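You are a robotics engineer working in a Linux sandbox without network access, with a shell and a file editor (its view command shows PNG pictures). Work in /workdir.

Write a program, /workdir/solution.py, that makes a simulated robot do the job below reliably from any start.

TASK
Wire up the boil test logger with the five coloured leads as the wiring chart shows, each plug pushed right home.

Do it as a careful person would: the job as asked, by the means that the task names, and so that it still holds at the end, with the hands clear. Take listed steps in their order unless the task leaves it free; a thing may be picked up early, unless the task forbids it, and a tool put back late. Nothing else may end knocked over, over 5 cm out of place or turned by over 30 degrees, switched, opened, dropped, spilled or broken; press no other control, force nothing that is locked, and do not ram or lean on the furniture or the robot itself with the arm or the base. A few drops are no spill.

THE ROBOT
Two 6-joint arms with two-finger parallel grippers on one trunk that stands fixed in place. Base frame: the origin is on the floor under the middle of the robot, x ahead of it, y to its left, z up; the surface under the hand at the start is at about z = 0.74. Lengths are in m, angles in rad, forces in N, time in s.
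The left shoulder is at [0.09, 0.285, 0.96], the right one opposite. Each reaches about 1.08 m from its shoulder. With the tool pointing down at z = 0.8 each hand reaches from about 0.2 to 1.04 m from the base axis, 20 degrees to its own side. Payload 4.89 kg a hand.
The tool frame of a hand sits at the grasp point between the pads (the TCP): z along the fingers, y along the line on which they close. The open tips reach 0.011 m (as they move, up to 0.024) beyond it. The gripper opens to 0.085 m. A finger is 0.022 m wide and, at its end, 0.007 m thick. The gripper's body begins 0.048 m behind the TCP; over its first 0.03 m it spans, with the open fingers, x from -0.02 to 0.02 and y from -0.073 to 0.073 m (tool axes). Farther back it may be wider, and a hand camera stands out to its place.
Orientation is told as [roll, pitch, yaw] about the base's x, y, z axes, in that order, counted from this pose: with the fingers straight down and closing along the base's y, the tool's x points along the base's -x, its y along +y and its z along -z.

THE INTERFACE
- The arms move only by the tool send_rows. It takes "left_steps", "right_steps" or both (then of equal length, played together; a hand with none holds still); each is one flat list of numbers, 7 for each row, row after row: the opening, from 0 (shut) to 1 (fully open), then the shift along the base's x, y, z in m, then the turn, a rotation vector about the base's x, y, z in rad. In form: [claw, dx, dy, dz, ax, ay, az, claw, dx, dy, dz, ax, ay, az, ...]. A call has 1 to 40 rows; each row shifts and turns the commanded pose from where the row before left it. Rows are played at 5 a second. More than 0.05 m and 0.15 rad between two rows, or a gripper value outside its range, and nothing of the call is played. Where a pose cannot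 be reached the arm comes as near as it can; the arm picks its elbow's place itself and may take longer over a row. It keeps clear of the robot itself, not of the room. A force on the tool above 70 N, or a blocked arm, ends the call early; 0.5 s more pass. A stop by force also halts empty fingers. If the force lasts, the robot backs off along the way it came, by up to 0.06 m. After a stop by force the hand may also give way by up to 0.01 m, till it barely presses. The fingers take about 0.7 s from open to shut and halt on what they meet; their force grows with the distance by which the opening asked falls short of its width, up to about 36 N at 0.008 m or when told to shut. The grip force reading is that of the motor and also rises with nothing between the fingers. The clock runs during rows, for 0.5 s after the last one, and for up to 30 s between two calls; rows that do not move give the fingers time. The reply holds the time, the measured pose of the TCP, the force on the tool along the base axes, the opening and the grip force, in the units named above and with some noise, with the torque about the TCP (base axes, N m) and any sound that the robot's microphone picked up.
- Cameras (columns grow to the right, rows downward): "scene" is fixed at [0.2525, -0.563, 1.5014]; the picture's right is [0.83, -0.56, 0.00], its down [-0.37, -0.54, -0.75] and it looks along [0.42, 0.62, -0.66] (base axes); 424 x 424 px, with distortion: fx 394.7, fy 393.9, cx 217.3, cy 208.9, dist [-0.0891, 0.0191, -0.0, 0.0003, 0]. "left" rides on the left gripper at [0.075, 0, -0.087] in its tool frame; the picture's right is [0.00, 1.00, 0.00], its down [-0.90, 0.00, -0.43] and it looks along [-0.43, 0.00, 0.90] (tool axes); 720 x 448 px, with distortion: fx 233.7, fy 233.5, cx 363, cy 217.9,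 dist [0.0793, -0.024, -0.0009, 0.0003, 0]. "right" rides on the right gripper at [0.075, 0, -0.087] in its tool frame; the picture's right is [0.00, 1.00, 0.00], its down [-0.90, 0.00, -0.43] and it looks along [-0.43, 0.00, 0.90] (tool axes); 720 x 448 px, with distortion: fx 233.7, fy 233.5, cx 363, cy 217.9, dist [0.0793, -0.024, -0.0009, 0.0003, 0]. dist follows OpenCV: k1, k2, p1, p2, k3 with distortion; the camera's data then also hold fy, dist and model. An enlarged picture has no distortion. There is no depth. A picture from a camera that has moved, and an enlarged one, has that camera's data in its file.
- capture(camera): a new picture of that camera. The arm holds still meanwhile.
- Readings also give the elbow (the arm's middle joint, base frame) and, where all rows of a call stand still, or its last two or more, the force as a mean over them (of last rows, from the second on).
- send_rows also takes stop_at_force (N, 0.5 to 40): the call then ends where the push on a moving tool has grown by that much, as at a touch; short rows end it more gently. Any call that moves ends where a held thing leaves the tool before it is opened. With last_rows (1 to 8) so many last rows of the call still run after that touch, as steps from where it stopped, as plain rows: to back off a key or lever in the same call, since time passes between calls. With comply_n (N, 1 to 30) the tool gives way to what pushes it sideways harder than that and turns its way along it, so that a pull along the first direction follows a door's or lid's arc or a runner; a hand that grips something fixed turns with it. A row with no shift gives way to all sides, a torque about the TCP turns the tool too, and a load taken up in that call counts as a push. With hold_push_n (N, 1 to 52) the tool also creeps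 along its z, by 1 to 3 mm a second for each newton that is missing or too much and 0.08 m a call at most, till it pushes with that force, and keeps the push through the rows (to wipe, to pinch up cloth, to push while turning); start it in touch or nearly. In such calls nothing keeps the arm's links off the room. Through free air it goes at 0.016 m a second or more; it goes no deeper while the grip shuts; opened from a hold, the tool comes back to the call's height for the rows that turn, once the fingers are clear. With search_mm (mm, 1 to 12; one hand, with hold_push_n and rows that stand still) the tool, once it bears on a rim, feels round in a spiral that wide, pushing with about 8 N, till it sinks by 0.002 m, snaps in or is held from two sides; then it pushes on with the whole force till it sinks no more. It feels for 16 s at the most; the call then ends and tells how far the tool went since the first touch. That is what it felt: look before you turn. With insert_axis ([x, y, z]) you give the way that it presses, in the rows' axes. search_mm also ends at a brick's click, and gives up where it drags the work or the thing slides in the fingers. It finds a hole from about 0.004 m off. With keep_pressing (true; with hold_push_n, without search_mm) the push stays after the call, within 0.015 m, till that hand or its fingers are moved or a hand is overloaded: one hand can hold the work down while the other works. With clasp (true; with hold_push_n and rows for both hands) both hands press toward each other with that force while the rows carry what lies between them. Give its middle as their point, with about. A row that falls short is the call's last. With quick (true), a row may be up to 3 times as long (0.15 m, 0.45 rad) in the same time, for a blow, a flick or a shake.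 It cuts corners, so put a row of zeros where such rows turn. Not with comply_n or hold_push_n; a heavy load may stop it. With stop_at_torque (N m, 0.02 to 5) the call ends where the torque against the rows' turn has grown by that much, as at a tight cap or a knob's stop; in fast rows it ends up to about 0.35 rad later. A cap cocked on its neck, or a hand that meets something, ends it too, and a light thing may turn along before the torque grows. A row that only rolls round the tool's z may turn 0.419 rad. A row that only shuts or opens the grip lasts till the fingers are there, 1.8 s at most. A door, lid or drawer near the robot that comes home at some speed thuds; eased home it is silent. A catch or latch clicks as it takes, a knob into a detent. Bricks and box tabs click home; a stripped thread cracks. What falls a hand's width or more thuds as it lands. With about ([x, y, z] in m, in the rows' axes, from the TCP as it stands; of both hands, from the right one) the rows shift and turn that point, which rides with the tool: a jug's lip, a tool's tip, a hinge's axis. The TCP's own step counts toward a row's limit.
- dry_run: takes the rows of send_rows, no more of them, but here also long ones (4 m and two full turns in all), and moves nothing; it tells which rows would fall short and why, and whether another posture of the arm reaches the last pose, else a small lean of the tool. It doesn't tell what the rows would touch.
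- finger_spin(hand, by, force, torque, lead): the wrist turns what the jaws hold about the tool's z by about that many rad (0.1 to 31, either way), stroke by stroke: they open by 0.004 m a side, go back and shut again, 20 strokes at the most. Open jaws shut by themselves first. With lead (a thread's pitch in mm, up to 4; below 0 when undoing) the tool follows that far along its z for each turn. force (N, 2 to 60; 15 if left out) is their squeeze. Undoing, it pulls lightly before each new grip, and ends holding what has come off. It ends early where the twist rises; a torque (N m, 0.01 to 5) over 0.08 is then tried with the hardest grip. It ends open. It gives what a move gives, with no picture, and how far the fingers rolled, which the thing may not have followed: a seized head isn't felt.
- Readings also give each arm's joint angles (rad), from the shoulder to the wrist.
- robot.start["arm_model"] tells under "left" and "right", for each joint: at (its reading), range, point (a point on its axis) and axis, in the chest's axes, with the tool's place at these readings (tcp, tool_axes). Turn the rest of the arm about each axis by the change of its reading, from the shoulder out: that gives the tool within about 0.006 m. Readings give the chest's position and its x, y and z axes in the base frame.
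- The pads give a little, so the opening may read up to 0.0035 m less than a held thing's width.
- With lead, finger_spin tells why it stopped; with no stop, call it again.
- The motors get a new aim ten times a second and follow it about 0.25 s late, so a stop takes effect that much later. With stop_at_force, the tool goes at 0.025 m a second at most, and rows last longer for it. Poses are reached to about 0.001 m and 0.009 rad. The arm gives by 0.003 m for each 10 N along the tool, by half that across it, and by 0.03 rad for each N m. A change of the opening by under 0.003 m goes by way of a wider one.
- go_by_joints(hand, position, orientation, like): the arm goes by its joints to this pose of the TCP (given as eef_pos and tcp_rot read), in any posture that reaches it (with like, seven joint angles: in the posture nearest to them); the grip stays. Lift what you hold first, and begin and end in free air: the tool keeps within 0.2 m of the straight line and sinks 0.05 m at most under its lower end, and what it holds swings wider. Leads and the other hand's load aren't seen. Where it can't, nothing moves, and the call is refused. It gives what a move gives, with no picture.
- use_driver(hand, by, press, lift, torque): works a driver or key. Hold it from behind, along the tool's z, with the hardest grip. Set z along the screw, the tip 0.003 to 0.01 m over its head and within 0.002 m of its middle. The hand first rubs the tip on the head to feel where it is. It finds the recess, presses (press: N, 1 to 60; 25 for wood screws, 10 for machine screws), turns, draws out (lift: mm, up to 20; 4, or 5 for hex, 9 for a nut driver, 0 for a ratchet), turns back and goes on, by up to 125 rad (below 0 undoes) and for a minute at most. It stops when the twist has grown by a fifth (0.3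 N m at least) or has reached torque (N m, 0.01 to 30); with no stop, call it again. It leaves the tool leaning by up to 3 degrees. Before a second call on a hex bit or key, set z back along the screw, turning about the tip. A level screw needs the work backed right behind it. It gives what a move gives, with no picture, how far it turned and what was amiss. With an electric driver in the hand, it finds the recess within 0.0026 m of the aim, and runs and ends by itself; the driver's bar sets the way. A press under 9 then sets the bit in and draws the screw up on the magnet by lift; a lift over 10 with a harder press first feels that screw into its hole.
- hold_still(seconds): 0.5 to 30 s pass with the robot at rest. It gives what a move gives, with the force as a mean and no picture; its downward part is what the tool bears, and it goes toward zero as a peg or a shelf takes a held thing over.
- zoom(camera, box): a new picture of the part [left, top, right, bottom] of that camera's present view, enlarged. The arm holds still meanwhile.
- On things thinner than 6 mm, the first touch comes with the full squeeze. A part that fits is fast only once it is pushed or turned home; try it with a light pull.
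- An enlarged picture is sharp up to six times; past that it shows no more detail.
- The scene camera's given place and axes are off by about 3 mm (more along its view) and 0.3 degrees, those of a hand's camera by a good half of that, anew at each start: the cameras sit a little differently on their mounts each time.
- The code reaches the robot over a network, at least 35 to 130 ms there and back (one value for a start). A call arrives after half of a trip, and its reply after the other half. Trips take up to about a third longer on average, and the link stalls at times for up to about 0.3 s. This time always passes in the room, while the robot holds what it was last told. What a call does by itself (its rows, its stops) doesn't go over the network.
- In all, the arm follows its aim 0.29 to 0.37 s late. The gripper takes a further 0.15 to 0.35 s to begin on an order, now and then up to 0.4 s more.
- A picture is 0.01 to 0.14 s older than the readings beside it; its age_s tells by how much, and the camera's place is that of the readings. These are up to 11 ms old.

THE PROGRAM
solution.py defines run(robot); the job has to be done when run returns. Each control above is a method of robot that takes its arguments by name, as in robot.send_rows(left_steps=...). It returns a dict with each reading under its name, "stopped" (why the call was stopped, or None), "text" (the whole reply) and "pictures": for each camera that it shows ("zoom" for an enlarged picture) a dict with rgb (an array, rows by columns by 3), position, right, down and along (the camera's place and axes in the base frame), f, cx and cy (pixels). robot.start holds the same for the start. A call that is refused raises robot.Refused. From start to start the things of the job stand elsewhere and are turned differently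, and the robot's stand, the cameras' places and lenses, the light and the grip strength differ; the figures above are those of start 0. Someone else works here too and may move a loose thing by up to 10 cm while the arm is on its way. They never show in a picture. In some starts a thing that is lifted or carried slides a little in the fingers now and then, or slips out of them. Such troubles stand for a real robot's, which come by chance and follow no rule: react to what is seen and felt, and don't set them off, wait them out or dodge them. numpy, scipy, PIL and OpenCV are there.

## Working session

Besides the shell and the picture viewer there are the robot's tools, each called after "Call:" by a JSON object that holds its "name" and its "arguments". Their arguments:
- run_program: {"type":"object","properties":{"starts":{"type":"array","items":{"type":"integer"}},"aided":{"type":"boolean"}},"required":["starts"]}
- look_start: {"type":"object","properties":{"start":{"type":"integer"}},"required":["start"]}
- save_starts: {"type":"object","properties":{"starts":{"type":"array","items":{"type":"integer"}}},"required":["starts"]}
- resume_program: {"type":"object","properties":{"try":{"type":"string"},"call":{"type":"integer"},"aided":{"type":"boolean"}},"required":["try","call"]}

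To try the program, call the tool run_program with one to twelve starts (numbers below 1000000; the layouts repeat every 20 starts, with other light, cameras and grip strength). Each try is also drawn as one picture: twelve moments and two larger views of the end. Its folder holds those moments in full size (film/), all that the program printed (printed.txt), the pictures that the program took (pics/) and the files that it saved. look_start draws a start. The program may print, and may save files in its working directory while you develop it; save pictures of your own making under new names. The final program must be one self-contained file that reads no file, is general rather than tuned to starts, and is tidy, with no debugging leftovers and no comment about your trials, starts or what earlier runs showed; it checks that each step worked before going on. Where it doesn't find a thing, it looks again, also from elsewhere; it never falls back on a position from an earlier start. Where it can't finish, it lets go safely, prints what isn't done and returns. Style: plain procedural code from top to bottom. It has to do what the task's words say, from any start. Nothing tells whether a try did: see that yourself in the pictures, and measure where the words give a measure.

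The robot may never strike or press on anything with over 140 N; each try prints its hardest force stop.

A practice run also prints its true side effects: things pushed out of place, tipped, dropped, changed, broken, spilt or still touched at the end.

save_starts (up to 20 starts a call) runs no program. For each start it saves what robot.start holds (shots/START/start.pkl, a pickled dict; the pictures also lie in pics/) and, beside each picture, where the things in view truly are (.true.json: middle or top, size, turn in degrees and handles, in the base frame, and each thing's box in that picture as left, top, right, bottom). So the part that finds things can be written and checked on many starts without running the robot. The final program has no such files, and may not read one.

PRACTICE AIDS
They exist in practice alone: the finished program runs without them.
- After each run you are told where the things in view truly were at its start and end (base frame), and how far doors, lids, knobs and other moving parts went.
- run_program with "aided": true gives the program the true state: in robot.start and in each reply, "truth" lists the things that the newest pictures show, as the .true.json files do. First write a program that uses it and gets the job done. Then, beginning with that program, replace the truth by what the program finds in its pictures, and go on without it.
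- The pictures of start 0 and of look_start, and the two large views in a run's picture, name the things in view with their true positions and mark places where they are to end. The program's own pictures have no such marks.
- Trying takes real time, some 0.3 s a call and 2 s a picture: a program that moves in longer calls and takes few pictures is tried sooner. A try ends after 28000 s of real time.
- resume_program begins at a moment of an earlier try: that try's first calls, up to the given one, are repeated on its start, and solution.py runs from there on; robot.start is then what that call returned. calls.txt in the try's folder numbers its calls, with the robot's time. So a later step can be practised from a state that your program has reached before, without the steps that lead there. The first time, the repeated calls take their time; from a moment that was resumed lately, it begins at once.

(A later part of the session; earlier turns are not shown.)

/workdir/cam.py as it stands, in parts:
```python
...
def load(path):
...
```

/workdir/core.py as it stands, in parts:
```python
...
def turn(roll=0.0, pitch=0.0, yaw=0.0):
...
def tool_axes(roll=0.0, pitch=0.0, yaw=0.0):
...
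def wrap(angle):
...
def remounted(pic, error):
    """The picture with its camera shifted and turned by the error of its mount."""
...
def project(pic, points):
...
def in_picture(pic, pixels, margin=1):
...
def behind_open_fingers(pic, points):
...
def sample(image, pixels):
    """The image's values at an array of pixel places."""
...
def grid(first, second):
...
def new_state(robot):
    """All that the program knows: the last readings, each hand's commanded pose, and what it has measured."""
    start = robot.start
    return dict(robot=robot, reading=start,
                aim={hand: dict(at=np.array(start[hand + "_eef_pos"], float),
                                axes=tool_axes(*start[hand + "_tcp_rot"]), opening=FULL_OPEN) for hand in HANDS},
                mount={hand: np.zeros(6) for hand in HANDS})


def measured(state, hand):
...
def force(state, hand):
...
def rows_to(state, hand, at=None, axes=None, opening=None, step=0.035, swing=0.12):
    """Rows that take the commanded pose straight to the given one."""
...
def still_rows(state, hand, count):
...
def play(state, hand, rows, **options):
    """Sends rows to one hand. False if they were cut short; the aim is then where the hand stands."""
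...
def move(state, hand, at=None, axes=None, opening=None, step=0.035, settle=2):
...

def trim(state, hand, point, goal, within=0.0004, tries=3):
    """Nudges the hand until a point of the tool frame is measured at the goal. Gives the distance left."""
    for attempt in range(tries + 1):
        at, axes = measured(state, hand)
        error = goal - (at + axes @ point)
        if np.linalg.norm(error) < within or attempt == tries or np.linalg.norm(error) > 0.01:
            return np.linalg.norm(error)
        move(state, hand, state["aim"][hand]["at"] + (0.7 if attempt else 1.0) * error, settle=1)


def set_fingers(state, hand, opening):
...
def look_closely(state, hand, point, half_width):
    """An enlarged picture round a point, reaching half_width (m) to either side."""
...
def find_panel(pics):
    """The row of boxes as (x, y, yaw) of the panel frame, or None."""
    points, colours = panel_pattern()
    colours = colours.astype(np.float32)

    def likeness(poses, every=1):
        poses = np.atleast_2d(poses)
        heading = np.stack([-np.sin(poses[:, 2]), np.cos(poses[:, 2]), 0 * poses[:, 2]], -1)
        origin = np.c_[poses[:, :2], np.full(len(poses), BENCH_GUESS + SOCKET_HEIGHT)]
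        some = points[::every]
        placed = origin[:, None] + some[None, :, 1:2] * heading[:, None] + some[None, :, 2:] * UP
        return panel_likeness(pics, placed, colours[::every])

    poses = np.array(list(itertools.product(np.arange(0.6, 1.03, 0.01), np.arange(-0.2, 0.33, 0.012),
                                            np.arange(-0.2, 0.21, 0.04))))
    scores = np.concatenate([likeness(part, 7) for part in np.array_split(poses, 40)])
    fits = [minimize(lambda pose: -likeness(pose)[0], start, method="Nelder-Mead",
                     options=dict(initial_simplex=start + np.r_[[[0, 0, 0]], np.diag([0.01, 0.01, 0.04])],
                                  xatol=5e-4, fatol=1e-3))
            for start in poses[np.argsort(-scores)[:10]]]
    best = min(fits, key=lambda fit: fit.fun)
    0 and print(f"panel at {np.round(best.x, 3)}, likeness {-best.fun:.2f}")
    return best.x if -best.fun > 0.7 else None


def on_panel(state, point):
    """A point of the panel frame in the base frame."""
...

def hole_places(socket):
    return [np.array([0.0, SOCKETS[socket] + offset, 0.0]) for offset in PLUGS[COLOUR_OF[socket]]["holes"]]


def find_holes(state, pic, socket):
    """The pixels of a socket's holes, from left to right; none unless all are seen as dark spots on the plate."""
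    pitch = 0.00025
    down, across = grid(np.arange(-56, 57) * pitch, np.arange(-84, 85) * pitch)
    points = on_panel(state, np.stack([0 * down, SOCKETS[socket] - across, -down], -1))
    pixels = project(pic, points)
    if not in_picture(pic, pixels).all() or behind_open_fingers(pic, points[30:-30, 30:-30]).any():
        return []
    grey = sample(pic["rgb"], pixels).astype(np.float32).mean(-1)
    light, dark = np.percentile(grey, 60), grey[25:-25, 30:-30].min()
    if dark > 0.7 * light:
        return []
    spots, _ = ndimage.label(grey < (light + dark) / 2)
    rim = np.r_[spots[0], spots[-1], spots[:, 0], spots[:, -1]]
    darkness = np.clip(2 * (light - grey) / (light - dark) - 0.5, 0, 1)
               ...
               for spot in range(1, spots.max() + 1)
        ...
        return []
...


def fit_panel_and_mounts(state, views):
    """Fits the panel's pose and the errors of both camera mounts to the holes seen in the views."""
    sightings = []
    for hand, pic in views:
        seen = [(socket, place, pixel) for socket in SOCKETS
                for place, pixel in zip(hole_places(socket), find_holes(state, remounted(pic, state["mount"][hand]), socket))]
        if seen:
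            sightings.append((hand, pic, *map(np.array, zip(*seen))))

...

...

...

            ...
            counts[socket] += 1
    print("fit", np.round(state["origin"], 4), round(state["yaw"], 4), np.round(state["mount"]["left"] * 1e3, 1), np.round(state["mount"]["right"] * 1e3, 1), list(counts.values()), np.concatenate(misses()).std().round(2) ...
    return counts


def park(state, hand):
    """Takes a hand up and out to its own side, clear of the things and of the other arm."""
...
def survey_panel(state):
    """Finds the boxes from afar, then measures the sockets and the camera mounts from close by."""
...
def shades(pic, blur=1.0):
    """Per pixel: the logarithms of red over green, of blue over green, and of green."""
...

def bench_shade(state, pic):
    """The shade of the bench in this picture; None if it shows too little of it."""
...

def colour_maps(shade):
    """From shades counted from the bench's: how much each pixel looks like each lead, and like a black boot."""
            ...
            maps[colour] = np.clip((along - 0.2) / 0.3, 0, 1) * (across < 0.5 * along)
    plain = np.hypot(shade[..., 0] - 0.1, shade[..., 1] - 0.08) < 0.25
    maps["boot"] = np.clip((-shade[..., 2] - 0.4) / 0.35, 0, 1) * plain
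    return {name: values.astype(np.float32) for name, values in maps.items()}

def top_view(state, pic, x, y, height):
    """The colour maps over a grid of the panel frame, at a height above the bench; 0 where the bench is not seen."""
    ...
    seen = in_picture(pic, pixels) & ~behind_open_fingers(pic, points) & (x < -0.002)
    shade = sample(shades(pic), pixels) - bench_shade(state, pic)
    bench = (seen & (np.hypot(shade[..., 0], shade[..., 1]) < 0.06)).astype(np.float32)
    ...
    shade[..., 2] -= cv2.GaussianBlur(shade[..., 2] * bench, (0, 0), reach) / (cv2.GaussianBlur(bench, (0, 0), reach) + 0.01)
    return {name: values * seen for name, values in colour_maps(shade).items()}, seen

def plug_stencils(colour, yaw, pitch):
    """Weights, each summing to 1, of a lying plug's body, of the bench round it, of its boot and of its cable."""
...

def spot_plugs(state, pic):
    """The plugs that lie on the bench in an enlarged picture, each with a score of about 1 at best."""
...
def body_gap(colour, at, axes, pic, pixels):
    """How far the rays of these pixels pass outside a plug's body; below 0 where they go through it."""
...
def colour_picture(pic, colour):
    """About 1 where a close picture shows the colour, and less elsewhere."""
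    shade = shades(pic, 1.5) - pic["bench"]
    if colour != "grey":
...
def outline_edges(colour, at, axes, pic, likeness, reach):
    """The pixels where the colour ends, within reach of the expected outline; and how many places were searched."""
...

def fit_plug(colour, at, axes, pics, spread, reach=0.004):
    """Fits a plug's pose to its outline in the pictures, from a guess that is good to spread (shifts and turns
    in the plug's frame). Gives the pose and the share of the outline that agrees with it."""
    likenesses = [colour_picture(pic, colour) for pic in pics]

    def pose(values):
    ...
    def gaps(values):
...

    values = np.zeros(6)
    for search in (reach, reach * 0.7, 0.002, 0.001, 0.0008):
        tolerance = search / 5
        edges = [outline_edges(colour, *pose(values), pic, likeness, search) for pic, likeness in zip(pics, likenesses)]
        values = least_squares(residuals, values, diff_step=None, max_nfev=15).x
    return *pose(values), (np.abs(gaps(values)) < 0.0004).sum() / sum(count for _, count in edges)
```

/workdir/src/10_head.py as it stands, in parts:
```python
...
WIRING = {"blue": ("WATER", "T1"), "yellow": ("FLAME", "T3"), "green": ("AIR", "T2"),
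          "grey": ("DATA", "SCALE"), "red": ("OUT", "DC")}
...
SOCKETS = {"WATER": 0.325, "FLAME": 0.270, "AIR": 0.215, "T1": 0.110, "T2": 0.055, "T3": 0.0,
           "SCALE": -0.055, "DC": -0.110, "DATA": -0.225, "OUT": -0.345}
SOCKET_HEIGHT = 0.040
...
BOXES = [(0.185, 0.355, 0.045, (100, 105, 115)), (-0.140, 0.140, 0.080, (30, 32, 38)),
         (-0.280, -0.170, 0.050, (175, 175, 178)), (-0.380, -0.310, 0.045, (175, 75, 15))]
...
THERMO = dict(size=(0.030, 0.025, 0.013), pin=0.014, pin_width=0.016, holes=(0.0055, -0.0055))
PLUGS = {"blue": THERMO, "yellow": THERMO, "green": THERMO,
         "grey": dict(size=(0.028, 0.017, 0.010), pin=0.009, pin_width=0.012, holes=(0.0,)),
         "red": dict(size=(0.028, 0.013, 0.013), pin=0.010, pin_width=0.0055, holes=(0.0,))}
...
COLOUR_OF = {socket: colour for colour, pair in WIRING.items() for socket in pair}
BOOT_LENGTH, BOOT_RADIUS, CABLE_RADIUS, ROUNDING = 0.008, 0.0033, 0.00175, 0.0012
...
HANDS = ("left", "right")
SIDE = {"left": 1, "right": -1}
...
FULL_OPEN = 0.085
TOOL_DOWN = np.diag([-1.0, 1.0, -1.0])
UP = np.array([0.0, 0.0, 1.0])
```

View /workdir/v/a.png

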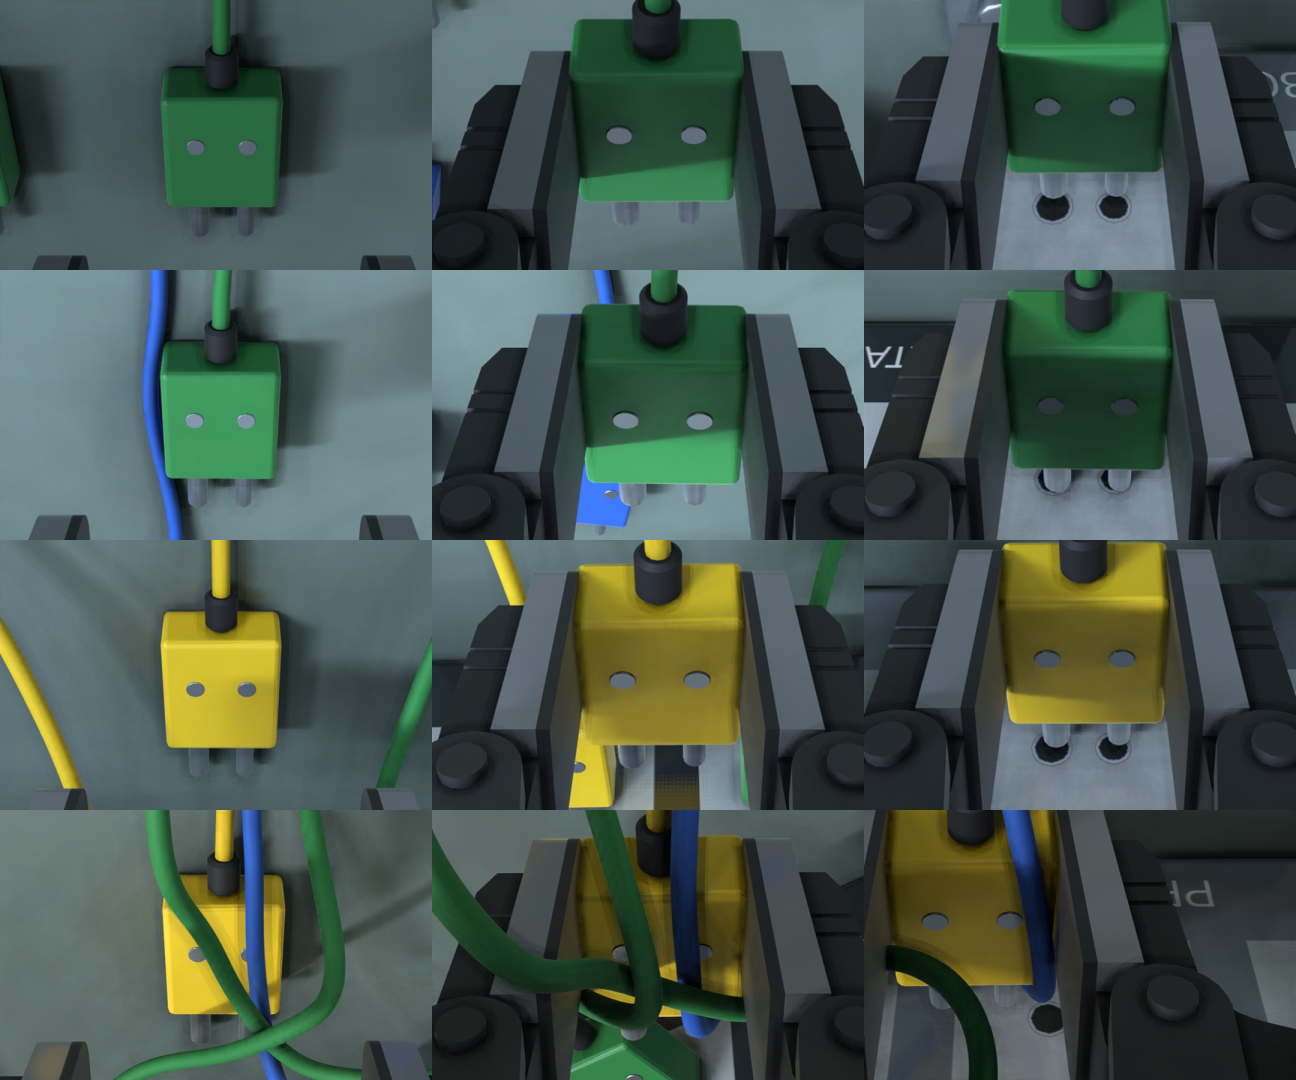

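```bash
cd /workdir && python3 - <<'EOF'
s=open('src/40_panel.py').read()
a=s.index('def find_holes'); b=s.index('def fit_panel_and_mounts')
s=s[:a]+'''def find_holes(state, pic, socket, half_width=0.021, half_height=0.014):
    """Where a socket's holes appear on the panel, from left to right; none unless all are seen as dark spots."""
    pitch = 0.00025
    rows, columns = round(half_height / pitch), round(half_width / pitch)
    down, across = grid(np.arange(-rows, rows + 1) * pitch, np.arange(-columns, columns + 1) * pitch)
    points = on_panel(state, np.stack([0 * down, SOCKETS[socket] - across, -down], -1))
    middle = (np.abs(down) < 0.55 * half_height) & (np.abs(across) < 0.65 * half_width)
    pixels = project(pic, points)
    if not in_picture(pic, pixels).all() or behind_open_fingers(pic, points[middle]).any():
        return []
    grey = sample(pic["rgb"], pixels).astype(np.float32).mean(-1)
    light, dark = np.percentile(grey, 60), grey[middle].min()
    if dark > 0.7 * light:
        return []
    spots, _ = ndimage.label(grey < (light + dark) / 2)
    rim = np.r_[spots[0], spots[-1], spots[:, 0], spots[:, -1]]
    darkness = np.clip(2 * (light - grey) / (light - dark) - 0.5, 0, 1)
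    holes = [np.tensordot(weights / weights.sum(), points, 2)
             for spot in range(1, spots.max() + 1) if spot not in rim and 8e-6 < (spots == spot).sum() * pitch ** 2 < 1.3e-4
             for weights in [darkness * ndimage.binary_dilation(spots == spot, iterations=4)]]
    return sorted(holes, key=lambda hole: -hole[1]) if len(holes) == len(hole_places(socket)) else []


'''+s[b:]
s=s.replace('''        seen = [(socket, place, pixel) for socket in SOCKETS
                for place, pixel in zip(hole_places(socket), find_holes(state, remounted(pic, state["mount"][hand]), socket))]
''','''        view = remounted(pic, state["mount"][hand])
        seen = [(socket, place, project(view, hole)) for socket in SOCKETS
                for place, hole in zip(hole_places(socket), find_holes(state, view, socket))]
''')
s=s.replace('''    0 and print(f"panel at {np.round(best.x, 3)}, likeness {-best.fun:.2f}")\n''','''    note(f"panel at {np.round(best.x, 3)}, likeness {-best.fun:.2f}")  #dbg\n''')
s=s.replace('''    print("fit", np.round''','''    note("fit", np.round''').replace('.std().round(2))\n','.std().round(2))  #dbg\n')
s=s.replace('''def hole_places''','''def in_panel(state, point):
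    """A point of the base frame in the panel frame."""
    return (np.asarray(point, float) - state["origin"]) @ turn(yaw=state["yaw"])


def hole_places''')
open('src/40_panel.py','w').write(s)

s=open('src/50_plugs.py').read()
a=s.index('def bench_shade'); b=s.index('def colour_maps')
s=s[:a]+'''def look_at_plugs(state, hand, point, half_width):
    """An enlarged picture with the bench's shade, taken from the picture itself if that shows mostly bench."""
    pic = look_closely(state, hand, point, half_width)
    x, y = grid(np.arange(-0.6, -0.025, 0.004), np.arange(-0.7, 0.7, 0.004))
    points = on_panel(state, np.stack([x, y, 0 * x - SOCKET_HEIGHT], -1))
    pixels = project(pic, points)
    seen = in_picture(pic, pixels) & ~behind_open_fingers(pic, points)
    if half_width > 0.1 and seen.any():
        state["bench_shade"][hand] = np.median(sample(shades(pic), pixels[seen]), axis=0)
    keep_picture(state, hand, pic)  #dbg
    return dict(pic, bench=state["bench_shade"][hand])


'''+s[b:]
s=s.replace("- bench_shade(state, pic)",'- pic["bench"]')
s=s.replace('''    plain = np.hypot(shade[..., 0] - 0.1, shade[..., 1] - 0.08) < 0.25
    maps["boot"] = np.clip((-shade[..., 2] - 0.4) / 0.35, 0, 1) * plain
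''','''    black = (np.hypot(shade[..., 0] - 0.1, shade[..., 1] - 0.08) < 0.25) & (shade[..., 0] + shade[..., 1] > 0.07)
    maps["boot"] = np.clip((-shade[..., 2] - 0.3) / 0.35, 0, 1) * black
''')
a=s.index('def spot_plugs')
s=s[:a]+'''def spot_plugs(state, pic, colours):
    """The plugs of these colours that lie on the bench in a picture, each with a score of about 1 at best."""
    pitch = 0.00125
    x, y = grid(np.arange(-0.6, 0.03, pitch), np.arange(-0.7, 0.7, pitch))
    inside = in_picture(pic, project(pic, on_panel(state, np.stack([x, y, 0 * x - SOCKET_HEIGHT], -1))))
    part = np.ix_(inside.any(1), inside.any(0))
    x, y = x[part], y[part]
    maps = top_view(state, pic, x, y, 0.006)
    yaws = np.linspace(-np.pi, np.pi, 48, endpoint=False)
    found = []
    for colour in colours:
        own = maps[colour]
        others = 0.6 * np.max([maps[name] for name in WIRING if name != colour], axis=0) * (1 - own)
        scores = []
        for yaw in yaws:
            body, round_it, boot, cable = plug_stencils(colour, yaw, pitch)
            layers = [(own, 0.65 * body - 0.6 * round_it + 0.12 * cable), (others, 0.4 * body + 0.15 * boot),
                      (maps["boot"], 0.25 * boot)]
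            scores.append(sum(cv2.filter2D(layer, -1, weights, borderType=cv2.BORDER_CONSTANT) for layer, weights in layers))
        best, which = np.max(scores, axis=0), np.argmax(scores, axis=0)
        while best.max() > 0.56:
            cell = np.unravel_index(best.argmax(), best.shape)
            at = on_panel(state, [x[cell], y[cell], PLUGS[colour]["size"][2] / 2 - SOCKET_HEIGHT])
            found.append(dict(colour=colour, at=at, axes=turn(yaw=yaws[which[cell]] + state["yaw"]), score=float(best[cell])))
            best[np.hypot(x - x[cell], y - y[cell]) < 0.02] = 0
    return found
'''
s=s.replace("return {name: values * seen for name, values in colour_maps(shade).items()}, seen","return {name: values * seen for name, values in colour_maps(shade).items()}")
open('src/50_plugs.py','w').write(s)

s=open('src/55_fit.py').read()
s=s.replace('''    values = np.zeros(6)
    for search in (reach, reach * 0.7, 0.002, 0.001, 0.0008):
        tolerance = search / 5
        edges = [outline_edges(colour, *pose(values), pic, likeness, search) for pic, likeness in zip(pics, likenesses)]
        values = least_squares(residuals, values, diff_step=None, max_nfev=15).x
    return *pose(values), (np.abs(gaps(values)) < 0.0004).sum() / sum(count for _, count in edges)
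''','''    best = None
    for reaches in ((0.0015, 0.001, 0.0008), (0.004, 0.003, 0.002, 0.001, 0.0008), (0.009, 0.006, 0.003, 0.0015, 0.0008)):
        values = np.zeros(6)
        for reach in reaches:
            tolerance = reach / 5
            edges = [outline_edges(colour, *pose(values), pic, likeness, reach) for pic, likeness in zip(pics, likenesses)]
            values = least_squares(residuals, values, max_nfev=15).x
        agreement = (np.abs(gaps(values)) < 0.0005).sum() / sum(count for _, count in edges)
        if best is None or agreement > best["agreement"] + 0.05:
            best = dict(colour=colour, at=pose(values)[0], axes=pose(values)[1], agreement=agreement)
        if best["agreement"] > 0.85:
            break
    return best
''')
s=s.replace("def fit_plug(colour, at, axes, pics, spread, reach=0.004):","def fit_plug(plug, pics, spread):")
s=s.replace('''    likenesses = [colour_picture''','''    colour, at, axes = plug["colour"], plug["at"], plug["axes"]
    likenesses = [colour_picture''')
s=s.replace("Gives the pose and the share of the outline that agrees with it.","Its agreement is the share of the outline that is found where that pose puts it.")
open('src/55_fit.py','w').write(s)

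s=open('src/30_arm.py').read()
s=s.replace('''mount={hand: np.zeros(6) for hand in HANDS})''','''mount={hand: np.zeros(6) for hand in HANDS}, bench_shade={}, working=None,
                loose={colour: [] for colour in WIRING}, filled=set(), setbacks=dict.fromkeys(SOCKETS, 0))''')
s=s.replace('''def trim(''','''def feel(state, hand, at, limit, axes=None, step=0.005):
    """Moves slowly and stops at a touch of limit (N). False if it stopped short."""
    return play(state, hand, rows_to(state, hand, at, axes, step=step), stop_at_force=limit)


def trim(''')
open('src/30_arm.py','w').write(s)
EOF
cat > src/15_debug.py <<'EOF'


import json, pickle  #dbg
LOG = dict(lines=[], pics=[], state=None)  #dbg
def note(*words):  #dbg
    state = LOG["state"]  #dbg
    LOG["lines"].append(f"{state['reading']['time_s']:5.0f} p{len(LOG['pics']) - 1} " + " ".join(str(w) for w in words))  #dbg
    open("log.txt", "w").write("\n".join(LOG["lines"]) + "\n")  #dbg
def mm(v):  #dbg
    return np.round(np.asarray(v) * 1e3, 1).tolist()  #dbg
def keep_picture(state, hand, pic):  #dbg
    LOG["pics"].append(dict({k: v for k, v in pic.items() if k != "rgb"}, hand=hand, bench=state["bench_shade"].get(hand), tool=measured(state, hand), origin=state["origin"], yaw=state["yaw"], filled=set(state["filled"])))  #dbg
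    pickle.dump(LOG["pics"], open("pics.pkl", "wb"))  #dbg
EOF
cat > src/60_grasp.py <<'EOF'


# ---------------------------------------------------------------- taking hold of things

def heading(thing):
    return np.arctan2(thing["axes"][1, 0], thing["axes"][0, 0])


def rise(state, hand):
    """Straight up, until the fingertips are higher than the boxes."""
    at = state["aim"][hand]["at"]
    if at[2] < state["bench"] + 0.155:
        play(state, hand, rows_to(state, hand, [at[0], at[1], at[2] + 0.02], step=0.01)
             + rows_to(state, hand, [at[0], at[1], max(at[2] + 0.02, state["bench"] + 0.16)]))


def work_with(state, hand):
    if state["working"] not in (None, hand):
        park(state, state["working"])
    state["working"] = hand


def look_down(state, hand, eye, pitch, target, half_width):
    """A picture of the bench round target (x, y) with the camera at eye (x, y, height), in the panel frame."""
    work_with(state, hand)
    rise(state, hand)
    axes = tool_axes(0, pitch, state["yaw"])
    move(state, hand, on_panel(state, np.array(eye) - SOCKET_HEIGHT * UP) - axes @ CAMERA_PLACE, axes, FULL_OPEN,
         step=0.045, settle=3)
    return look_at_plugs(state, hand, on_panel(state, [*target, -SOCKET_HEIGHT]), half_width)


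def hand_points(opening):
    """Points over the fingers, the gripper and its camera, in the tool frame."""
    # Each part: height above the fingertips, x from, x to, half its width.
    parts = [(0.0, -0.011, 0.011, opening / 2 + 0.007), (0.02, -0.012, 0.012, opening / 2 + 0.016),
             (0.045, -0.0135, 0.0135, opening / 2 + 0.025), (0.072, -0.02, 0.02, 0.065), (0.1, -0.02, 0.02, 0.065),
             (0.105, -0.04, 0.04, 0.03), (0.09, 0.05, 0.1, 0.025), (0.13, 0.05, 0.11, 0.025)]
    return np.array([[x, y, FINGER_REACH - height] for height, front, back, half in parts
                     for x in np.linspace(front, back, 4) for y in np.linspace(-half, half, 13)])


def has_room(state, tips, axes, opening):
    """Whether the hand, its fingertips at that place, is clear of the boxes and of the plugs in their sockets."""
    x, y, z = in_panel(state, tips + (hand_points(opening) - FINGER_REACH * UP) @ axes.T).T
    hits = (x > 0.025) & (z < 0.13)
    for low, high, top, _ in BOXES:
        hits |= (x > -0.003) & (y > low - 0.005) & (y < high + 0.005) & (z < top + 0.006)
    for socket in state["filled"]:
        length, width, height = PLUGS[COLOUR_OF[socket]]["size"]
        hits |= (x > -length - BOOT_LENGTH - 0.005) & (abs(y - SOCKETS[socket]) < width / 2 + 0.004) & (z < height / 2 + 0.004)
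    return not hits.any()


def tips_place(state, point, lean, clearance):
    """The middle of the fingertips over a point, with their lowest corner that far above the bench."""
    return np.array([point[0], point[1], state["bench"] + clearance + 0.011 * abs(np.sin(lean))])


def surroundings(state, pic, plug):
    """Points round a plug where a picture from above shows a lead, by colour; the plug itself is left out."""
    middle = in_panel(state, plug["at"])
    x, y = grid(*[centre + np.arange(-0.11, 0.11, 0.0008) for centre in middle[:2]])
    maps = top_view(state, pic, x, y, 0.005)
    points = on_panel(state, np.stack([x, y, 0 * x + 0.005 - SOCKET_HEIGHT], -1))
    shown = {colour: points[ndimage.binary_opening(maps[colour] > 0.5, np.ones((2, 2)))] for colour in WIRING}
    own = shown[plug["colour"]]
    along, across, _ = ((own - plug["at"]) @ plug["axes"]).T
    length, width, _ = PLUGS[plug["colour"]]["size"]
    in_line = (abs(across) < 0.005) & (along < 0) & (along > -length / 2 - 0.014)
    shown[plug["colour"]] = own[(body_gap(plug["colour"], plug["at"], plug["axes"], pic, project(pic, own)) > 0.0015) & ~in_line]
    # Bare pins and the edge of the boot pass for grey.
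    along, across, _ = ((shown["grey"] - plug["at"]) @ plug["axes"]).T
    pins = (along > length / 2 - 0.002) & (along < length / 2 + 0.018) & (abs(across) < PLUGS[plug["colour"]]["pin_width"] / 2 + 0.003)
    boot = (along < -length / 2 + 0.002) & (along > -length / 2 - 0.011) & (abs(across) < 0.0055)
    screws = (abs(along + 0.003) < 0.006) & (abs(abs(across) - 0.0055) < 0.004) & (PLUGS[plug["colour"]] is THERMO)
    shown["grey"] = shown["grey"][~(pins | boot | screws)]
    return shown


def within(points, middle, yaw, half_length, half_width):
    """Which of the points lie in a rectangle on the bench."""
    along, across, _ = ((points - middle) @ turn(yaw=yaw)).T
    return (abs(along) < half_length) & (abs(across) < half_width)


def lying_over(plug, shown):
    """The points of the cable that lies across the plug; none if it is free."""
    length, width, _ = PLUGS[plug["colour"]]["size"]
    for colour, points in shown.items():
        if colour != plug["colour"]:
            over = points[within(points, plug["at"], heading(plug), length / 2, width / 2 - 0.001)]
            if len(over) > 25:
                return over
    # The plug's own cable shows only where it leaves the plug, at two places.
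    own = shown[plug["colour"]]
    own = own[within(own, plug["at"], heading(plug), length / 2 + 0.006, width / 2 + 0.006)]
    if len(own) > 25:
        ends = own[np.array(np.unravel_index(np.linalg.norm(own[:, None] - own, axis=-1).argmax(), (len(own),) * 2))]
        line = np.linspace(*ends, 40)
        if within(line, plug["at"], heading(plug), length / 2 - 0.002, width / 2 - 0.002).sum() > 10:
            return line
    return own[:0]


def plan_grasp(state, plug, shown):
    """How to take the plug by its sides so that it can be pushed home; None if there is no way as it lies."""
    length, width, _ = PLUGS[plug["colour"]]["size"]
    yaw, opening = heading(plug), width + 0.008
    if len(lying_over(plug, shown)) or abs(wrap(yaw - state["yaw"])) > 2.0:
        return None
    clutter = np.concatenate(list(shown.values()))
    options = []
    for lean, back in itertools.product((0.15, 0.25, 0.4), (0.002, 0.005)):
        middle = plug["at"] - back * turn(yaw=yaw)[:, 0]
        near = clutter[within(clutter, middle, yaw, 0.013, opening / 2 + 0.009)]
        crowded = (~within(near, middle, yaw, 1.0, width / 2 - 0.001)).sum()
        grasp = dict(lean=lean, back=back, opening=opening, clearance=0.0042 if crowded > 6 else 0.0012)
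        tips = tips_place(state, middle, lean, grasp["clearance"])
        if crowded < 330 and (lean < 0.3 or crowded <= 6) and has_room(state, tips, tool_axes(0, -lean, yaw), opening):
            options.append((crowded > 6, abs(lean - (0.15 if crowded > 6 else 0.25)), back, grasp))
    note("grasp options", [(o[3]["lean"], o[3]["back"], o[3]["clearance"]) for o in options][:2], "crowded", crowded)  #dbg
    return min(options, key=lambda option: option[:3])[3] if options else None


def hover(state, hand, tips, axes, opening):
    """From above the boxes to 45 mm over the place of the fingertips."""
    at = tips - axes @ (FINGER_REACH * UP) + 0.045 * UP
    above = [at[0], at[1], max(at[2], state["bench"] + 0.16)]
    rows = rows_to(state, hand, above, axes, opening) + rows_to(state, hand, at, step=0.025)
    arrived = play(state, hand, rows + still_rows(state, hand, 3))
    return arrived and np.linalg.norm(measured(state, hand)[0] - at) < 0.008


def close_on(state, hand, tips, axes):
    """Lowers the fingertips to their place and shuts them. Gives the width held; None if something was in the way."""
    move(state, hand, tips - axes @ (FINGER_REACH * UP) + 0.025 * UP, axes)
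    trim(state, hand, FINGER_REACH * UP, tips + 0.025 * UP, within=0.0006, tries=2)
    feel(state, hand, state["aim"][hand]["at"] - 0.025 * UP, 6, step=0.004)
    at, axes = measured(state, hand)
    short = (at + axes @ (FINGER_REACH * UP) - tips)[2]
    note("down", mm(at + axes @ (FINGER_REACH * UP) - tips), force(state, hand), state["reading"]["stopped"])  #dbg
    return set_fingers(state, hand, 0.0) if short < 0.0035 else None


def let_go(state, hand, opening):
    set_fingers(state, hand, opening)
    rise(state, hand)


def in_world(state, hand, held):
    at, axes = measured(state, hand)
    return dict(held, at=at + axes @ held["at"], axes=axes @ held["axes"])


def in_tool(state, hand, plug):
    at, axes = measured(state, hand)
    return dict(plug, at=(plug["at"] - at) @ axes, axes=axes.T @ plug["axes"])


def look_at_held(state, hand, plug):
    return look_at_plugs(state, hand, plug["at"] + 0.008 * plug["axes"][:, 0], 0.05)


def grip_plug(state, hand, plug, from_above, grasp):
    """Takes a plug by its sides where it lies. Gives its pose in the tool frame; None if that failed."""
    width = PLUGS[plug["colour"]]["size"][1]

    def fingers():
        middle = plug["at"] - grasp["back"] * turn(yaw=heading(plug))[:, 0]
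        return tips_place(state, middle, grasp["lean"], grasp["clearance"]), tool_axes(0, -grasp["lean"], heading(plug))

    if not hover(state, hand, *fingers(), grasp["opening"]):
        return None
    close_by = look_at_plugs(state, hand, plug["at"], 0.05)
    seen = fit_plug(plug, [close_by], LYING)
    both = fit_plug(seen, [from_above, close_by], ANYHOW)  #dbg
    note("hover", mm((seen["at"] - plug["at"]) @ plug["axes"]), round(wrap(heading(seen) - heading(plug)), 3), round(seen["agreement"], 2), "| both", mm((both["at"] - plug["at"]) @ plug["axes"]), Rotation.from_matrix(plug["axes"].T @ both["axes"]).as_rotvec().round(3), round(both["agreement"], 2))  #dbg
    if seen["agreement"] < 0.6 or np.linalg.norm(seen["at"] - plug["at"]) > 0.005:
        return None
    plug = seen
    held_width = close_on(state, hand, *fingers())
    note("width", held_width, force(state, hand))  #dbg
    if held_width is not None and abs(held_width - width) < 0.002:
        sides = measured(state, hand)[1][:, 1]
        ahead = np.cross(sides, UP) / np.linalg.norm(np.cross(sides, UP))
        plug = dict(plug, axes=np.stack([ahead, sides, np.cross(ahead, sides)], -1))
        pic = look_at_held(state, hand, plug)
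        seen = fit_plug(plug, [pic], [0.003, 0.002, 0.0001, 0, 0, 0])
        outline = fit_plug(seen, [pic], IN_FINGERS)
        note("gripped", mm((seen["at"] - plug["at"]) @ plug["axes"]), round(seen["agreement"], 2), "free", mm((outline["at"] - seen["at"]) @ plug["axes"]), Rotation.from_matrix(plug["axes"].T @ outline["axes"]).as_rotvec().round(3)[1], round(outline["agreement"], 2))  #dbg
        if outline["agreement"] > 0.55:
            return dict(in_tool(state, hand, seen), outline=in_tool(state, hand, outline))
    set_fingers(state, hand, grasp["opening"])
    return None


def shift_cable(state, hand, point, yaw, clearance, lift, shift, swing):
    """Pinches a cable that runs along yaw, lifts it, moves and turns it, and lets it go again."""
    opening = 0.014
    yaw = state["yaw"] + wrap(2 * (yaw + swing / 2 - state["yaw"])) / 2 - swing / 2
    for lean in (0.0, 0.2, 0.4):
        tips = tips_place(state, point, lean, clearance)
        poses = [(tips + share * shift, tool_axes(0, -lean, yaw + share * swing)) for share in (0, 0.5, 1)]
        if all(has_room(state, *pose, opening) for pose in poses):
            break
    else:
        return False
    if hover(state, hand, *poses[0], opening) and close_on(state, hand, *poses[0]) is not None:
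        note("pinched", state["reading"][hand + "_gripper_width"], mm(shift), round(swing, 2))  #dbg
        for (tips, axes), height in zip(poses + poses[-1:], (lift, lift, lift, 0.001)):
            if not feel(state, hand, tips - axes @ (FINGER_REACH * UP) + height * UP, 7, axes):
                note("shift stopped", state["reading"]["stopped"])  #dbg
                break
    let_go(state, hand, opening)
    return True


def lift_cable_off(state, hand, plug, shown):
    """Takes the cable that lies over a plug to one side. False if there is none, or no room for it."""
    over = lying_over(plug, shown)
    if not len(over):
        return False
    middle = over.mean(0)
    run = np.linalg.svd((over - middle) * [1, 1, 0], full_matrices=False)[2][0]
    aside = np.cross(UP, run)
    aside *= np.sign((middle - plug["at"]) @ aside + 1e-6)
    clearance = PLUGS[plug["colour"]]["size"][2] + 0.0005
    return any(shift_cable(state, hand, middle, np.arctan2(run[1], run[0]), clearance, 0.008, way * aside, 0.0)
               for way in (0.045, -0.055))


def drag_by_cable(state, hand, plug, shown):
    """Draws a plug backward by its own cable and turns it toward the panel. False if no stretch of it is free."""
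    own = shown[plug["colour"]]
    others = np.concatenate([points for colour, points in shown.items() if colour != plug["colour"]])
    yaw = heading(plug)
    point = plug["at"] - (PLUGS[plug["colour"]]["size"][0] / 2 + 0.014) * turn(yaw=yaw)[:, 0]
    for _ in range(12):
        swing = float(np.clip(wrap(state["yaw"] - yaw), -1.6, 1.6))
        back = -turn(yaw=yaw + swing / 2)[:, 0] * 0.05 if np.cos(yaw - state["yaw"]) > 0 else -turn(yaw=state["yaw"])[:, 0] * 0.05
        if within(others, point, yaw, 0.013, 0.013).sum() < 10 and shift_cable(state, hand, point, yaw, 0.001, 0.007, back, swing):
            return True
        point = point - 0.006 * turn(yaw=yaw)[:, 0]
        stretch = own[within(own, point, yaw, 0.008, 0.006)]
        if len(stretch) > 20:
            run = np.linalg.svd((stretch - stretch.mean(0)) * [1, 1, 0], full_matrices=False)[2][0]
            yaw += wrap(2 * (np.arctan2(run[1], run[0]) - yaw)) / 2
            across = turn(yaw=yaw)[:, 1]
            point = point + ((stretch.mean(0) - point) @ across) * across
    return False
EOF
cat > src/70_insert.py <<'EOF'


# ---------------------------------------------------------------- plugging in

def holds(state, hand, held):
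    return abs(state["reading"][hand + "_gripper_width"] - PLUGS[held["colour"]]["size"][1]) < 0.003


def pin_tip(held):
    kind = PLUGS[held["colour"]]
    return held["at"] + (kind["size"][0] / 2 + kind["pin"]) * held["axes"][:, 0]


def carry(state, hand, held, goal, limit):
    """Takes the held plug over the others and down until its tip is at the goal, level and facing the panel."""
    tip, axes = pin_tip(held), turn(yaw=state["yaw"]) @ held["axes"].T
    aim = state["aim"][hand]
    start, end = in_panel(state, aim["at"] + aim["axes"] @ tip), in_panel(state, goal)
    height = 0.03
    # Each leg: the tip's place in the panel frame, the tool's axes.
    legs = [([start[0], start[1], start[2] + 0.015], aim["axes"]), ([min(start[0], -0.03), start[1], height], aim["axes"]),
            ([min(end[0], -0.03), end[1], height], axes), ([min(end[0], -0.02), end[1], end[2]], axes), (end, axes)]
    rows = [row for place, leg_axes in legs
            for row in rows_to(state, hand, on_panel(state, place) - leg_axes @ tip, leg_axes, step=0.012)]
    arrived = play(state, hand, rows, stop_at_force=limit)
    note("carry", arrived, state["reading"]["stopped"], state["reading"][hand + "_gripper_width"], force(state, hand))  #dbg
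    return arrived and holds(state, hand, held)


def lay_down(state, hand, held, place):
    """Puts the held plug back on the bench near a place, well in front of the panel, and lets go."""
    if holds(state, hand, held):
        x, y, _ = in_panel(state, place)
        carry(state, hand, held, on_panel(state, [min(x + 0.025, -0.08), y, 0.02 - SOCKET_HEIGHT]), 14)
        above_bench = measured(state, hand)[0][2] - FINGER_REACH - state["bench"]
        feel(state, hand, state["aim"][hand]["at"] - above_bench * UP, 3, step=0.003)
    let_go(state, hand, PLUGS[held["colour"]]["size"][1] + 0.01)


def check_grip(state, hand, held, pic):
    """The held plug's pose, corrected if the picture shows that it has slid; None if it can't be made out."""
    before = in_world(state, hand, held["outline"])
    now = fit_plug(before, [pic], IN_FINGERS)
    change = now["axes"] @ before["axes"].T
    pixels = np.linalg.norm(project(pic, now["at"]) - project(pic, before["at"]))
    slide = pixels * np.linalg.norm(now["at"] - pic["position"]) / pic["f"]
    tilt = Rotation.from_matrix(change).magnitude()
    note("in hand", mm((now["at"] - before["at"]) @ before["axes"]), "slide", mm(slide), "tilt", round(tilt, 3), round(now["agreement"], 2))  #dbg
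    if now["agreement"] < 0.5 or slide > 0.007 or tilt > 0.25:
        return None
    if slide < 0.0007 and tilt < 0.04:
        return held
    plug = in_world(state, hand, held)
    plug.update(at=now["at"] + change @ (plug["at"] - before["at"]), axes=change @ plug["axes"])
    return dict(in_tool(state, hand, plug), outline=in_tool(state, hand, now))


def gap_to_panel(state, socket, hole, pic):
    """How far the front of the plug in a socket stands off its holes; None if the plug isn't seen there."""
    colour, axes = COLOUR_OF[socket], turn(yaw=state["yaw"])
    home = dict(colour=colour, at=hole - PLUGS[colour]["size"][0] / 2 * axes[:, 0], axes=axes)
    seen = fit_plug(home, [pic], [0.005, 0.001, 0.0001, 0.01, 0.01, 0.02])
    note("gap", socket, mm((home["at"] - seen["at"]) @ axes), round(seen["agreement"], 2))  #dbg
    return (home["at"] - seen["at"]) @ axes[:, 0] if seen["agreement"] > 0.45 else None


def line_up(state, hand, held, socket):
    """Sets the pins straight in front of the holes. Gives the held plug and the socket as the camera sees them."""
    inward, sideways, _ = turn(yaw=state["yaw"]).T
    hole = on_panel(state, [0, SOCKETS[socket], 0])
    for _ in range(3):
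        axes = turn(yaw=state["yaw"]) @ held["axes"].T
        if not np.allclose(axes, state["aim"][hand]["axes"], atol=0.01):
            move(state, hand, hole - STAND_OFF * inward - axes @ pin_tip(held), axes, step=0.005)
        trim(state, hand, pin_tip(held), hole - STAND_OFF * inward, within=0.001, tries=1)
        pic = look_at_held(state, hand, in_world(state, hand, held))
        checked = check_grip(state, hand, held, pic)
        if checked is None:
            break
        if checked is held:
            holes = find_holes(state, pic, socket, PLUGS[held["colour"]]["pin_width"] / 2 + 0.004, 0.006)
            seen = np.mean(holes, axis=0) if holes else hole
            note("holes", len(holes), mm(seen - hole))  #dbg
            goal = hole + ((seen - hole) @ sideways) * sideways - 0.004 * inward
            move(state, hand, state["aim"][hand]["at"] + goal - (hole - STAND_OFF * inward), step=0.004)
            left = trim(state, hand, pin_tip(held), goal)
            note("trimmed", mm(left))  #dbg
            return held, seen
        held = checked
    return None, None


def push_in(state, hand, held, socket, hole):
    """Feels the pins into the holes and pushes the plug home. True if it is seen flush with the panel."""
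    inward = turn(yaw=state["yaw"])[:, 0]
    pin = PLUGS[held["colour"]]["pin"]

    def depth():
        return in_panel(state, pin_tip(in_world(state, hand, held)))[0]

    entered = feel(state, hand, state["aim"][hand]["at"] + (0.006 - depth()) * inward, 12, step=0.0015)
    note("enter", entered, mm(depth()), force(state, hand))  #dbg
    if depth() < 0.002:
        play(state, hand, still_rows(state, hand, 5), hold_push_n=14, search_mm=4, insert_axis=inward.tolist())
        note("search", mm(depth()), force(state, hand), state["reading"]["stopped"], state["reading"]["text"][:300])  #dbg
        if depth() < 0.002:
            return False
    for push in (20, 28):
        feel(state, hand, state["aim"][hand]["at"] + (pin + 0.009 - depth()) * inward, push, step=0.0015)
        note("push", push, mm(depth()), "of", pin, force(state, hand), state["reading"]["stopped"], state["reading"].get("sound"))  #dbg
        gap = gap_to_panel(state, socket, hole, look_at_held(state, hand, in_world(state, hand, held)))
        if gap is not None and gap < HOME_GAP:
            return True
    return False


def plug_in(state, hand, held, socket):
    """Carries the gripped plug to its socket and pushes it home; failing that, lays it down again."""
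    inward = turn(yaw=state["yaw"])[:, 0]
    taken_from = in_world(state, hand, held)["at"]
    if carry(state, hand, held, on_panel(state, [-STAND_OFF, SOCKETS[socket], 0]), 9):
        lined_up, hole = line_up(state, hand, held, socket)
        if lined_up is not None:
            held = lined_up
            if push_in(state, hand, held, socket, hole):
                set_fingers(state, hand, PLUGS[held["colour"]]["size"][1] + 0.012)
                gap = gap_to_panel(state, socket, hole, look_at_held(state, hand, in_world(state, hand, held)))
                rise(state, hand)
                return True
            feel(state, hand, state["aim"][hand]["at"] - 0.025 * inward, 30, step=0.003)
    lay_down(state, hand, held, taken_from)
    return False
EOF
cat > src/80_plan.py <<'EOF'


# ---------------------------------------------------------------- the order of the work

def open_sockets(state, colour):
    return [socket for socket in WIRING[colour] if socket not in state["filled"]]


def survey_bench(state, hand):
    """Finds the loose plugs that this hand deals with, looking farther afield while any is missing."""
    colours = [colour for colour in WIRING if HAND_OF[colour] == hand and open_sockets(state, colour)]
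    stations = [(-0.21, 0.26), (-0.21, 0.07), (-0.21, 0.42), (-0.21, -0.1), (-0.38, 0.3), (-0.38, 0.05), (-0.16, 0.34), (-0.16, 0.16)]
    spotted = []
    for number, (x, y) in enumerate(stations if colours else []):
        y *= SIDE[hand]
        spotted += spot_plugs(state, look_down(state, hand, (x, y, 0.3), -0.08, (x + 0.05, y), 0.23), colours)
        for colour in colours:
            plugs = []
            for plug in sorted(spotted, key=lambda plug: -plug["score"]):
                if plug["colour"] == colour and all(np.linalg.norm(plug["at"] - other["at"]) > 0.016 for other in plugs):
                    plugs.append(plug)
            state["loose"][colour] = plugs[:len(open_sockets(state, colour))]
        sure = [sum(plug["score"] > 0.7 for plug in state["loose"][colour]) == len(open_sockets(state, colour)) for colour in colours]
        if number >= 1 and all(sure):
            break
    note("survey", hand, [(p["colour"][:3], *np.round(in_panel(state, p["at"])[:2] * 1e3).astype(int).tolist(), round(np.degrees(heading(p))), round(p["score"], 2)) for c in colours for p in state["loose"][c]])  #dbg


def possible_moves(state):
    """Each loose plug with its socket: the left plug of a lead goes to its left socket."""
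    moves = []
    for colour in WIRING:
        plugs = sorted(state["loose"][colour], key=lambda plug: in_panel(state, plug["at"])[1])
        sockets = sorted(open_sockets(state, colour), key=SOCKETS.get)
        if len(plugs) < len(sockets):
            sockets.sort(key=lambda socket: sum(abs(in_panel(state, plug["at"])[1] - SOCKETS[socket]) for plug in plugs))
        moves += zip(plugs, sockets)
    return moves


def harm(state, plug, socket, other):
    """How likely it is that plugging this in leaves its cable over another loose plug."""
    here, there = in_panel(state, plug["at"])[:2], in_panel(state, other["at"])[:2]
    end = np.array([-0.05, SOCKETS[socket]])
    trailing = in_panel(state, plug["at"] - 0.1 * plug["axes"][:, 0])[:2]
    lay = np.r_[np.linspace([0, end[1]], end, 10), np.linspace(end, trailing, 40)]
    covers = np.exp(-(np.linalg.norm(lay - there, axis=1).min() / 0.04) ** 2)
    passes = min(here[1], end[1]) - 0.01 < there[1] < max(here[1], end[1]) + 0.01
    return covers + passes * (2.0 if other["colour"] == plug["colour"] else 0.3)


def next_move(state):
    moves = [(plug, socket) for plug, socket in possible_moves(state) if state["setbacks"][socket] < MOST_SETBACKS]
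    everything = [plug for plugs in state["loose"].values() for plug in plugs]

    def cost(move):
        plug, socket = move
        return (sum(harm(state, plug, socket, other) for other in everything if other is not plug)
                + abs(in_panel(state, plug["at"])[1] - SOCKETS[socket]) + 0.7 * state["setbacks"][socket]
                + 0.1 * (HAND_OF[plug["colour"]] != state["working"]))

    note("costs", [(s, round(float(cost((p, s))), 2)) for p, s in moves])  #dbg
    return min(moves, key=cost, default=None)


def try_move(state, plug, socket):
    """One attempt to get a plug into its socket, or to free it for the next attempt."""
    hand = HAND_OF[plug["colour"]]
    x, y, _ = in_panel(state, plug["at"])
    pic = look_down(state, hand, (min(x, -0.1), y, 0.25), 0.1, (x - 0.015, y), 0.14)
    near = [other for other in spot_plugs(state, pic, [plug["colour"]]) if np.linalg.norm(other["at"] - plug["at"]) < 0.025]
    if not near:
        note("not there")  #dbg
        return False
    plug = fit_plug(near[0], [pic], LYING)
    note("MOVE", socket, mm(in_panel(state, plug["at"])), round(np.degrees(heading(plug))), round(plug["agreement"], 2))  #dbg
    shown = surroundings(state, pic, plug)
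    grasp = plan_grasp(state, plug, shown)
    if grasp is None:
        note("blocked; covered", len(lying_over(plug, shown)))  #dbg
        if not state["setbacks"][socket] and len(lying_over(plug, shown)):
            return False
        remedies = (lift_cable_off, drag_by_cable)[::1 if state["setbacks"][socket] % 3 else -1]
        any(remedy(state, hand, plug, shown) for remedy in remedies)
        return False
    held = grip_plug(state, hand, plug, pic, grasp)
    return held is not None and plug_in(state, hand, held, socket)


def inspect(state):
    for socket in sorted(state["filled"], key=lambda socket: (HAND_OF[COLOUR_OF[socket]], SOCKETS[socket])):
        hand, y = HAND_OF[COLOUR_OF[socket]], SOCKETS[socket]
        pic = look_down(state, hand, (-0.1, y, 0.25), 0.1, (0.0, y), 0.05)
        gap_to_panel(state, socket, on_panel(state, [0, y, 0]), pic)
EOF
cat > src/90_run.py <<'EOF'


def run(robot):
    state = new_state(robot)
    LOG["state"] = state  #dbg
    if not survey_panel(state):
        print("Nothing is wired: the sockets were not found.")
        return
    for hand in HANDS:
        survey_bench(state, hand)
    while (step := next_move(state)) is not None:
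        plug, socket = step
        if try_move(state, plug, socket):
            state["filled"].add(socket)
            state["loose"][plug["colour"]] = []
        else:
            state["setbacks"][socket] += 1
        survey_bench(state, HAND_OF[plug["colour"]])
    inspect(state)
    park(state, state["working"])
    print("open:", [socket for socket in SOCKETS if socket not in state["filled"]], {k: v for k, v in state["setbacks"].items() if v})
EOF
python3 - <<'EOF'
s=open('/workdir/src/10_head.py').read()
s=s.replace('''TOOL_DOWN =''','''FINGER_REACH = 0.024
CAMERA_PLACE = np.array([0.075, 0.0, -0.087])
TOOL_DOWN =''')
s+='''
# ---------------------------------------------------------------- the method

HAND_OF = {"blue": "left", "yellow": "left", "green": "left", "grey": "right", "red": "right"}
# How far a plug may be from a guess at its pose: shifts along and turns about its own axes.
LYING = [0.003, 0.003, 0.0002, 0.005, 0.005, 0.1]
ANYHOW = [0.003, 0.003, 0.003, 0.1, 0.1, 0.1]
IN_FINGERS = [0.003, 0.001, 0.003, 0, 0.1, 0]
STAND_OFF = 0.010
HOME_GAP = 0.0012
MOST_SETBACKS = 5
'''
open('/workdir/src/10_head.py','w').write(s)
EOF
./build.sh && python3 -c "import solution" && wc -l solution.py
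cat > t7.py <<'EOF'
from core import *
import pickle,time,sys
good=[];bad=[];miss=[]
for s in range(20,40,2):
    d=pickle.load(open(f'data/survey{s}.pkl','rb'))
    st=dict(origin=d['origin'],yaw=d['yaw'])
    T={}
    for v in d['views']:
        for t in v['truth']:
            if 'plug' in t['name']:
                h=np.radians(t['yaw']+90); e=np.array([np.cos(h),np.sin(h),0]); col=t['name'].split()[0]; k=PLUGS[col]
                c=np.array(t['centre'])-(k['pin']-0.008)/2*e
                T[(col,round(c[0],2),round(c[1],2))]=(col,c,h)
    T=list(T.values()); best=np.zeros(len(T))
    for vi,v in enumerate(d['views']):
        for zi,p in enumerate(v['zooms'][:1]):
            p['bench']=np.median(shades(p)[:250].reshape(-1,3),0)
            for f in spot_plugs(st,p,WIRING):
                ds=[np.linalg.norm(f['at'][:2]-c[:2]) if col==f['colour'] else 9 for col,c,h in T]; i=int(np.argmin(ds))
                if ds[i]<0.012: best[i]=max(best[i],f['score'])
                else: bad.append((s,vi,zi,f['colour'],round(f['score'],2),np.round(f['at'][:2]-d['origin'][:2],3).tolist(),round(float(ds[i]),3)))
    print(s,np.round(best,2))
print(len(bad)); bad.sort(key=lambda b:-b[4])
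for b in bad[:6]: print(b)
EOF
python3 t7.py
```

```text
1071 solution.py
20 [0.97 0.96 0.58 0.99 0.96 0.91 0.96 1.   1.02 1.02]
22 [0.97 0.98 0.84 0.95 0.95 0.93 0.97 0.95 0.99 0.99]
24 [0.   0.91 1.   0.59 0.94 0.94 0.97 0.96 1.   0.97]
26 [0.97 0.98 0.96 0.97 0.96 0.95 0.93 0.91 0.99 0.98]
28 [0.95 0.93 0.99 0.93 0.97 0.99 0.94 0.96 0.89 0.72]
30 [0.93 0.94 0.98 1.   0.97 0.98 0.93 0.95 1.   0.99]
32 [0.89 0.87 0.92 0.96 0.97 0.97 0.95 0.98 0.95 0.68]
34 [0.93 0.94 0.98 0.97 0.96 0.97 0.94 0.95 0.98 0.99]
36 [0.97 0.93 0.99 0.99 0.91 0.93 0.95 0.94 0.99 0.98]
38 [0.9  0.92 0.96 0.89 0.98 0.97 0.96 0.98 0.98 0.95]
16
(38, 2, 0, 'grey', 0.6, [-0.015, -0.129], 0.035)
(30, 3, 0, 'red', 0.59, [-0.141, -0.214], 0.034)
(30, 3, 0, 'red', 0.59, [-0.135, -0.274], 0.034)
(28, 2, 0, 'grey', 0.58, [-0.015, -0.128], 0.04)
(38, 3, 0, 'red', 0.58, [-0.096, -0.31], 0.035)
(20, 3, 0, 'red', 0.57, [-0.123, -0.277], 0.035)
```

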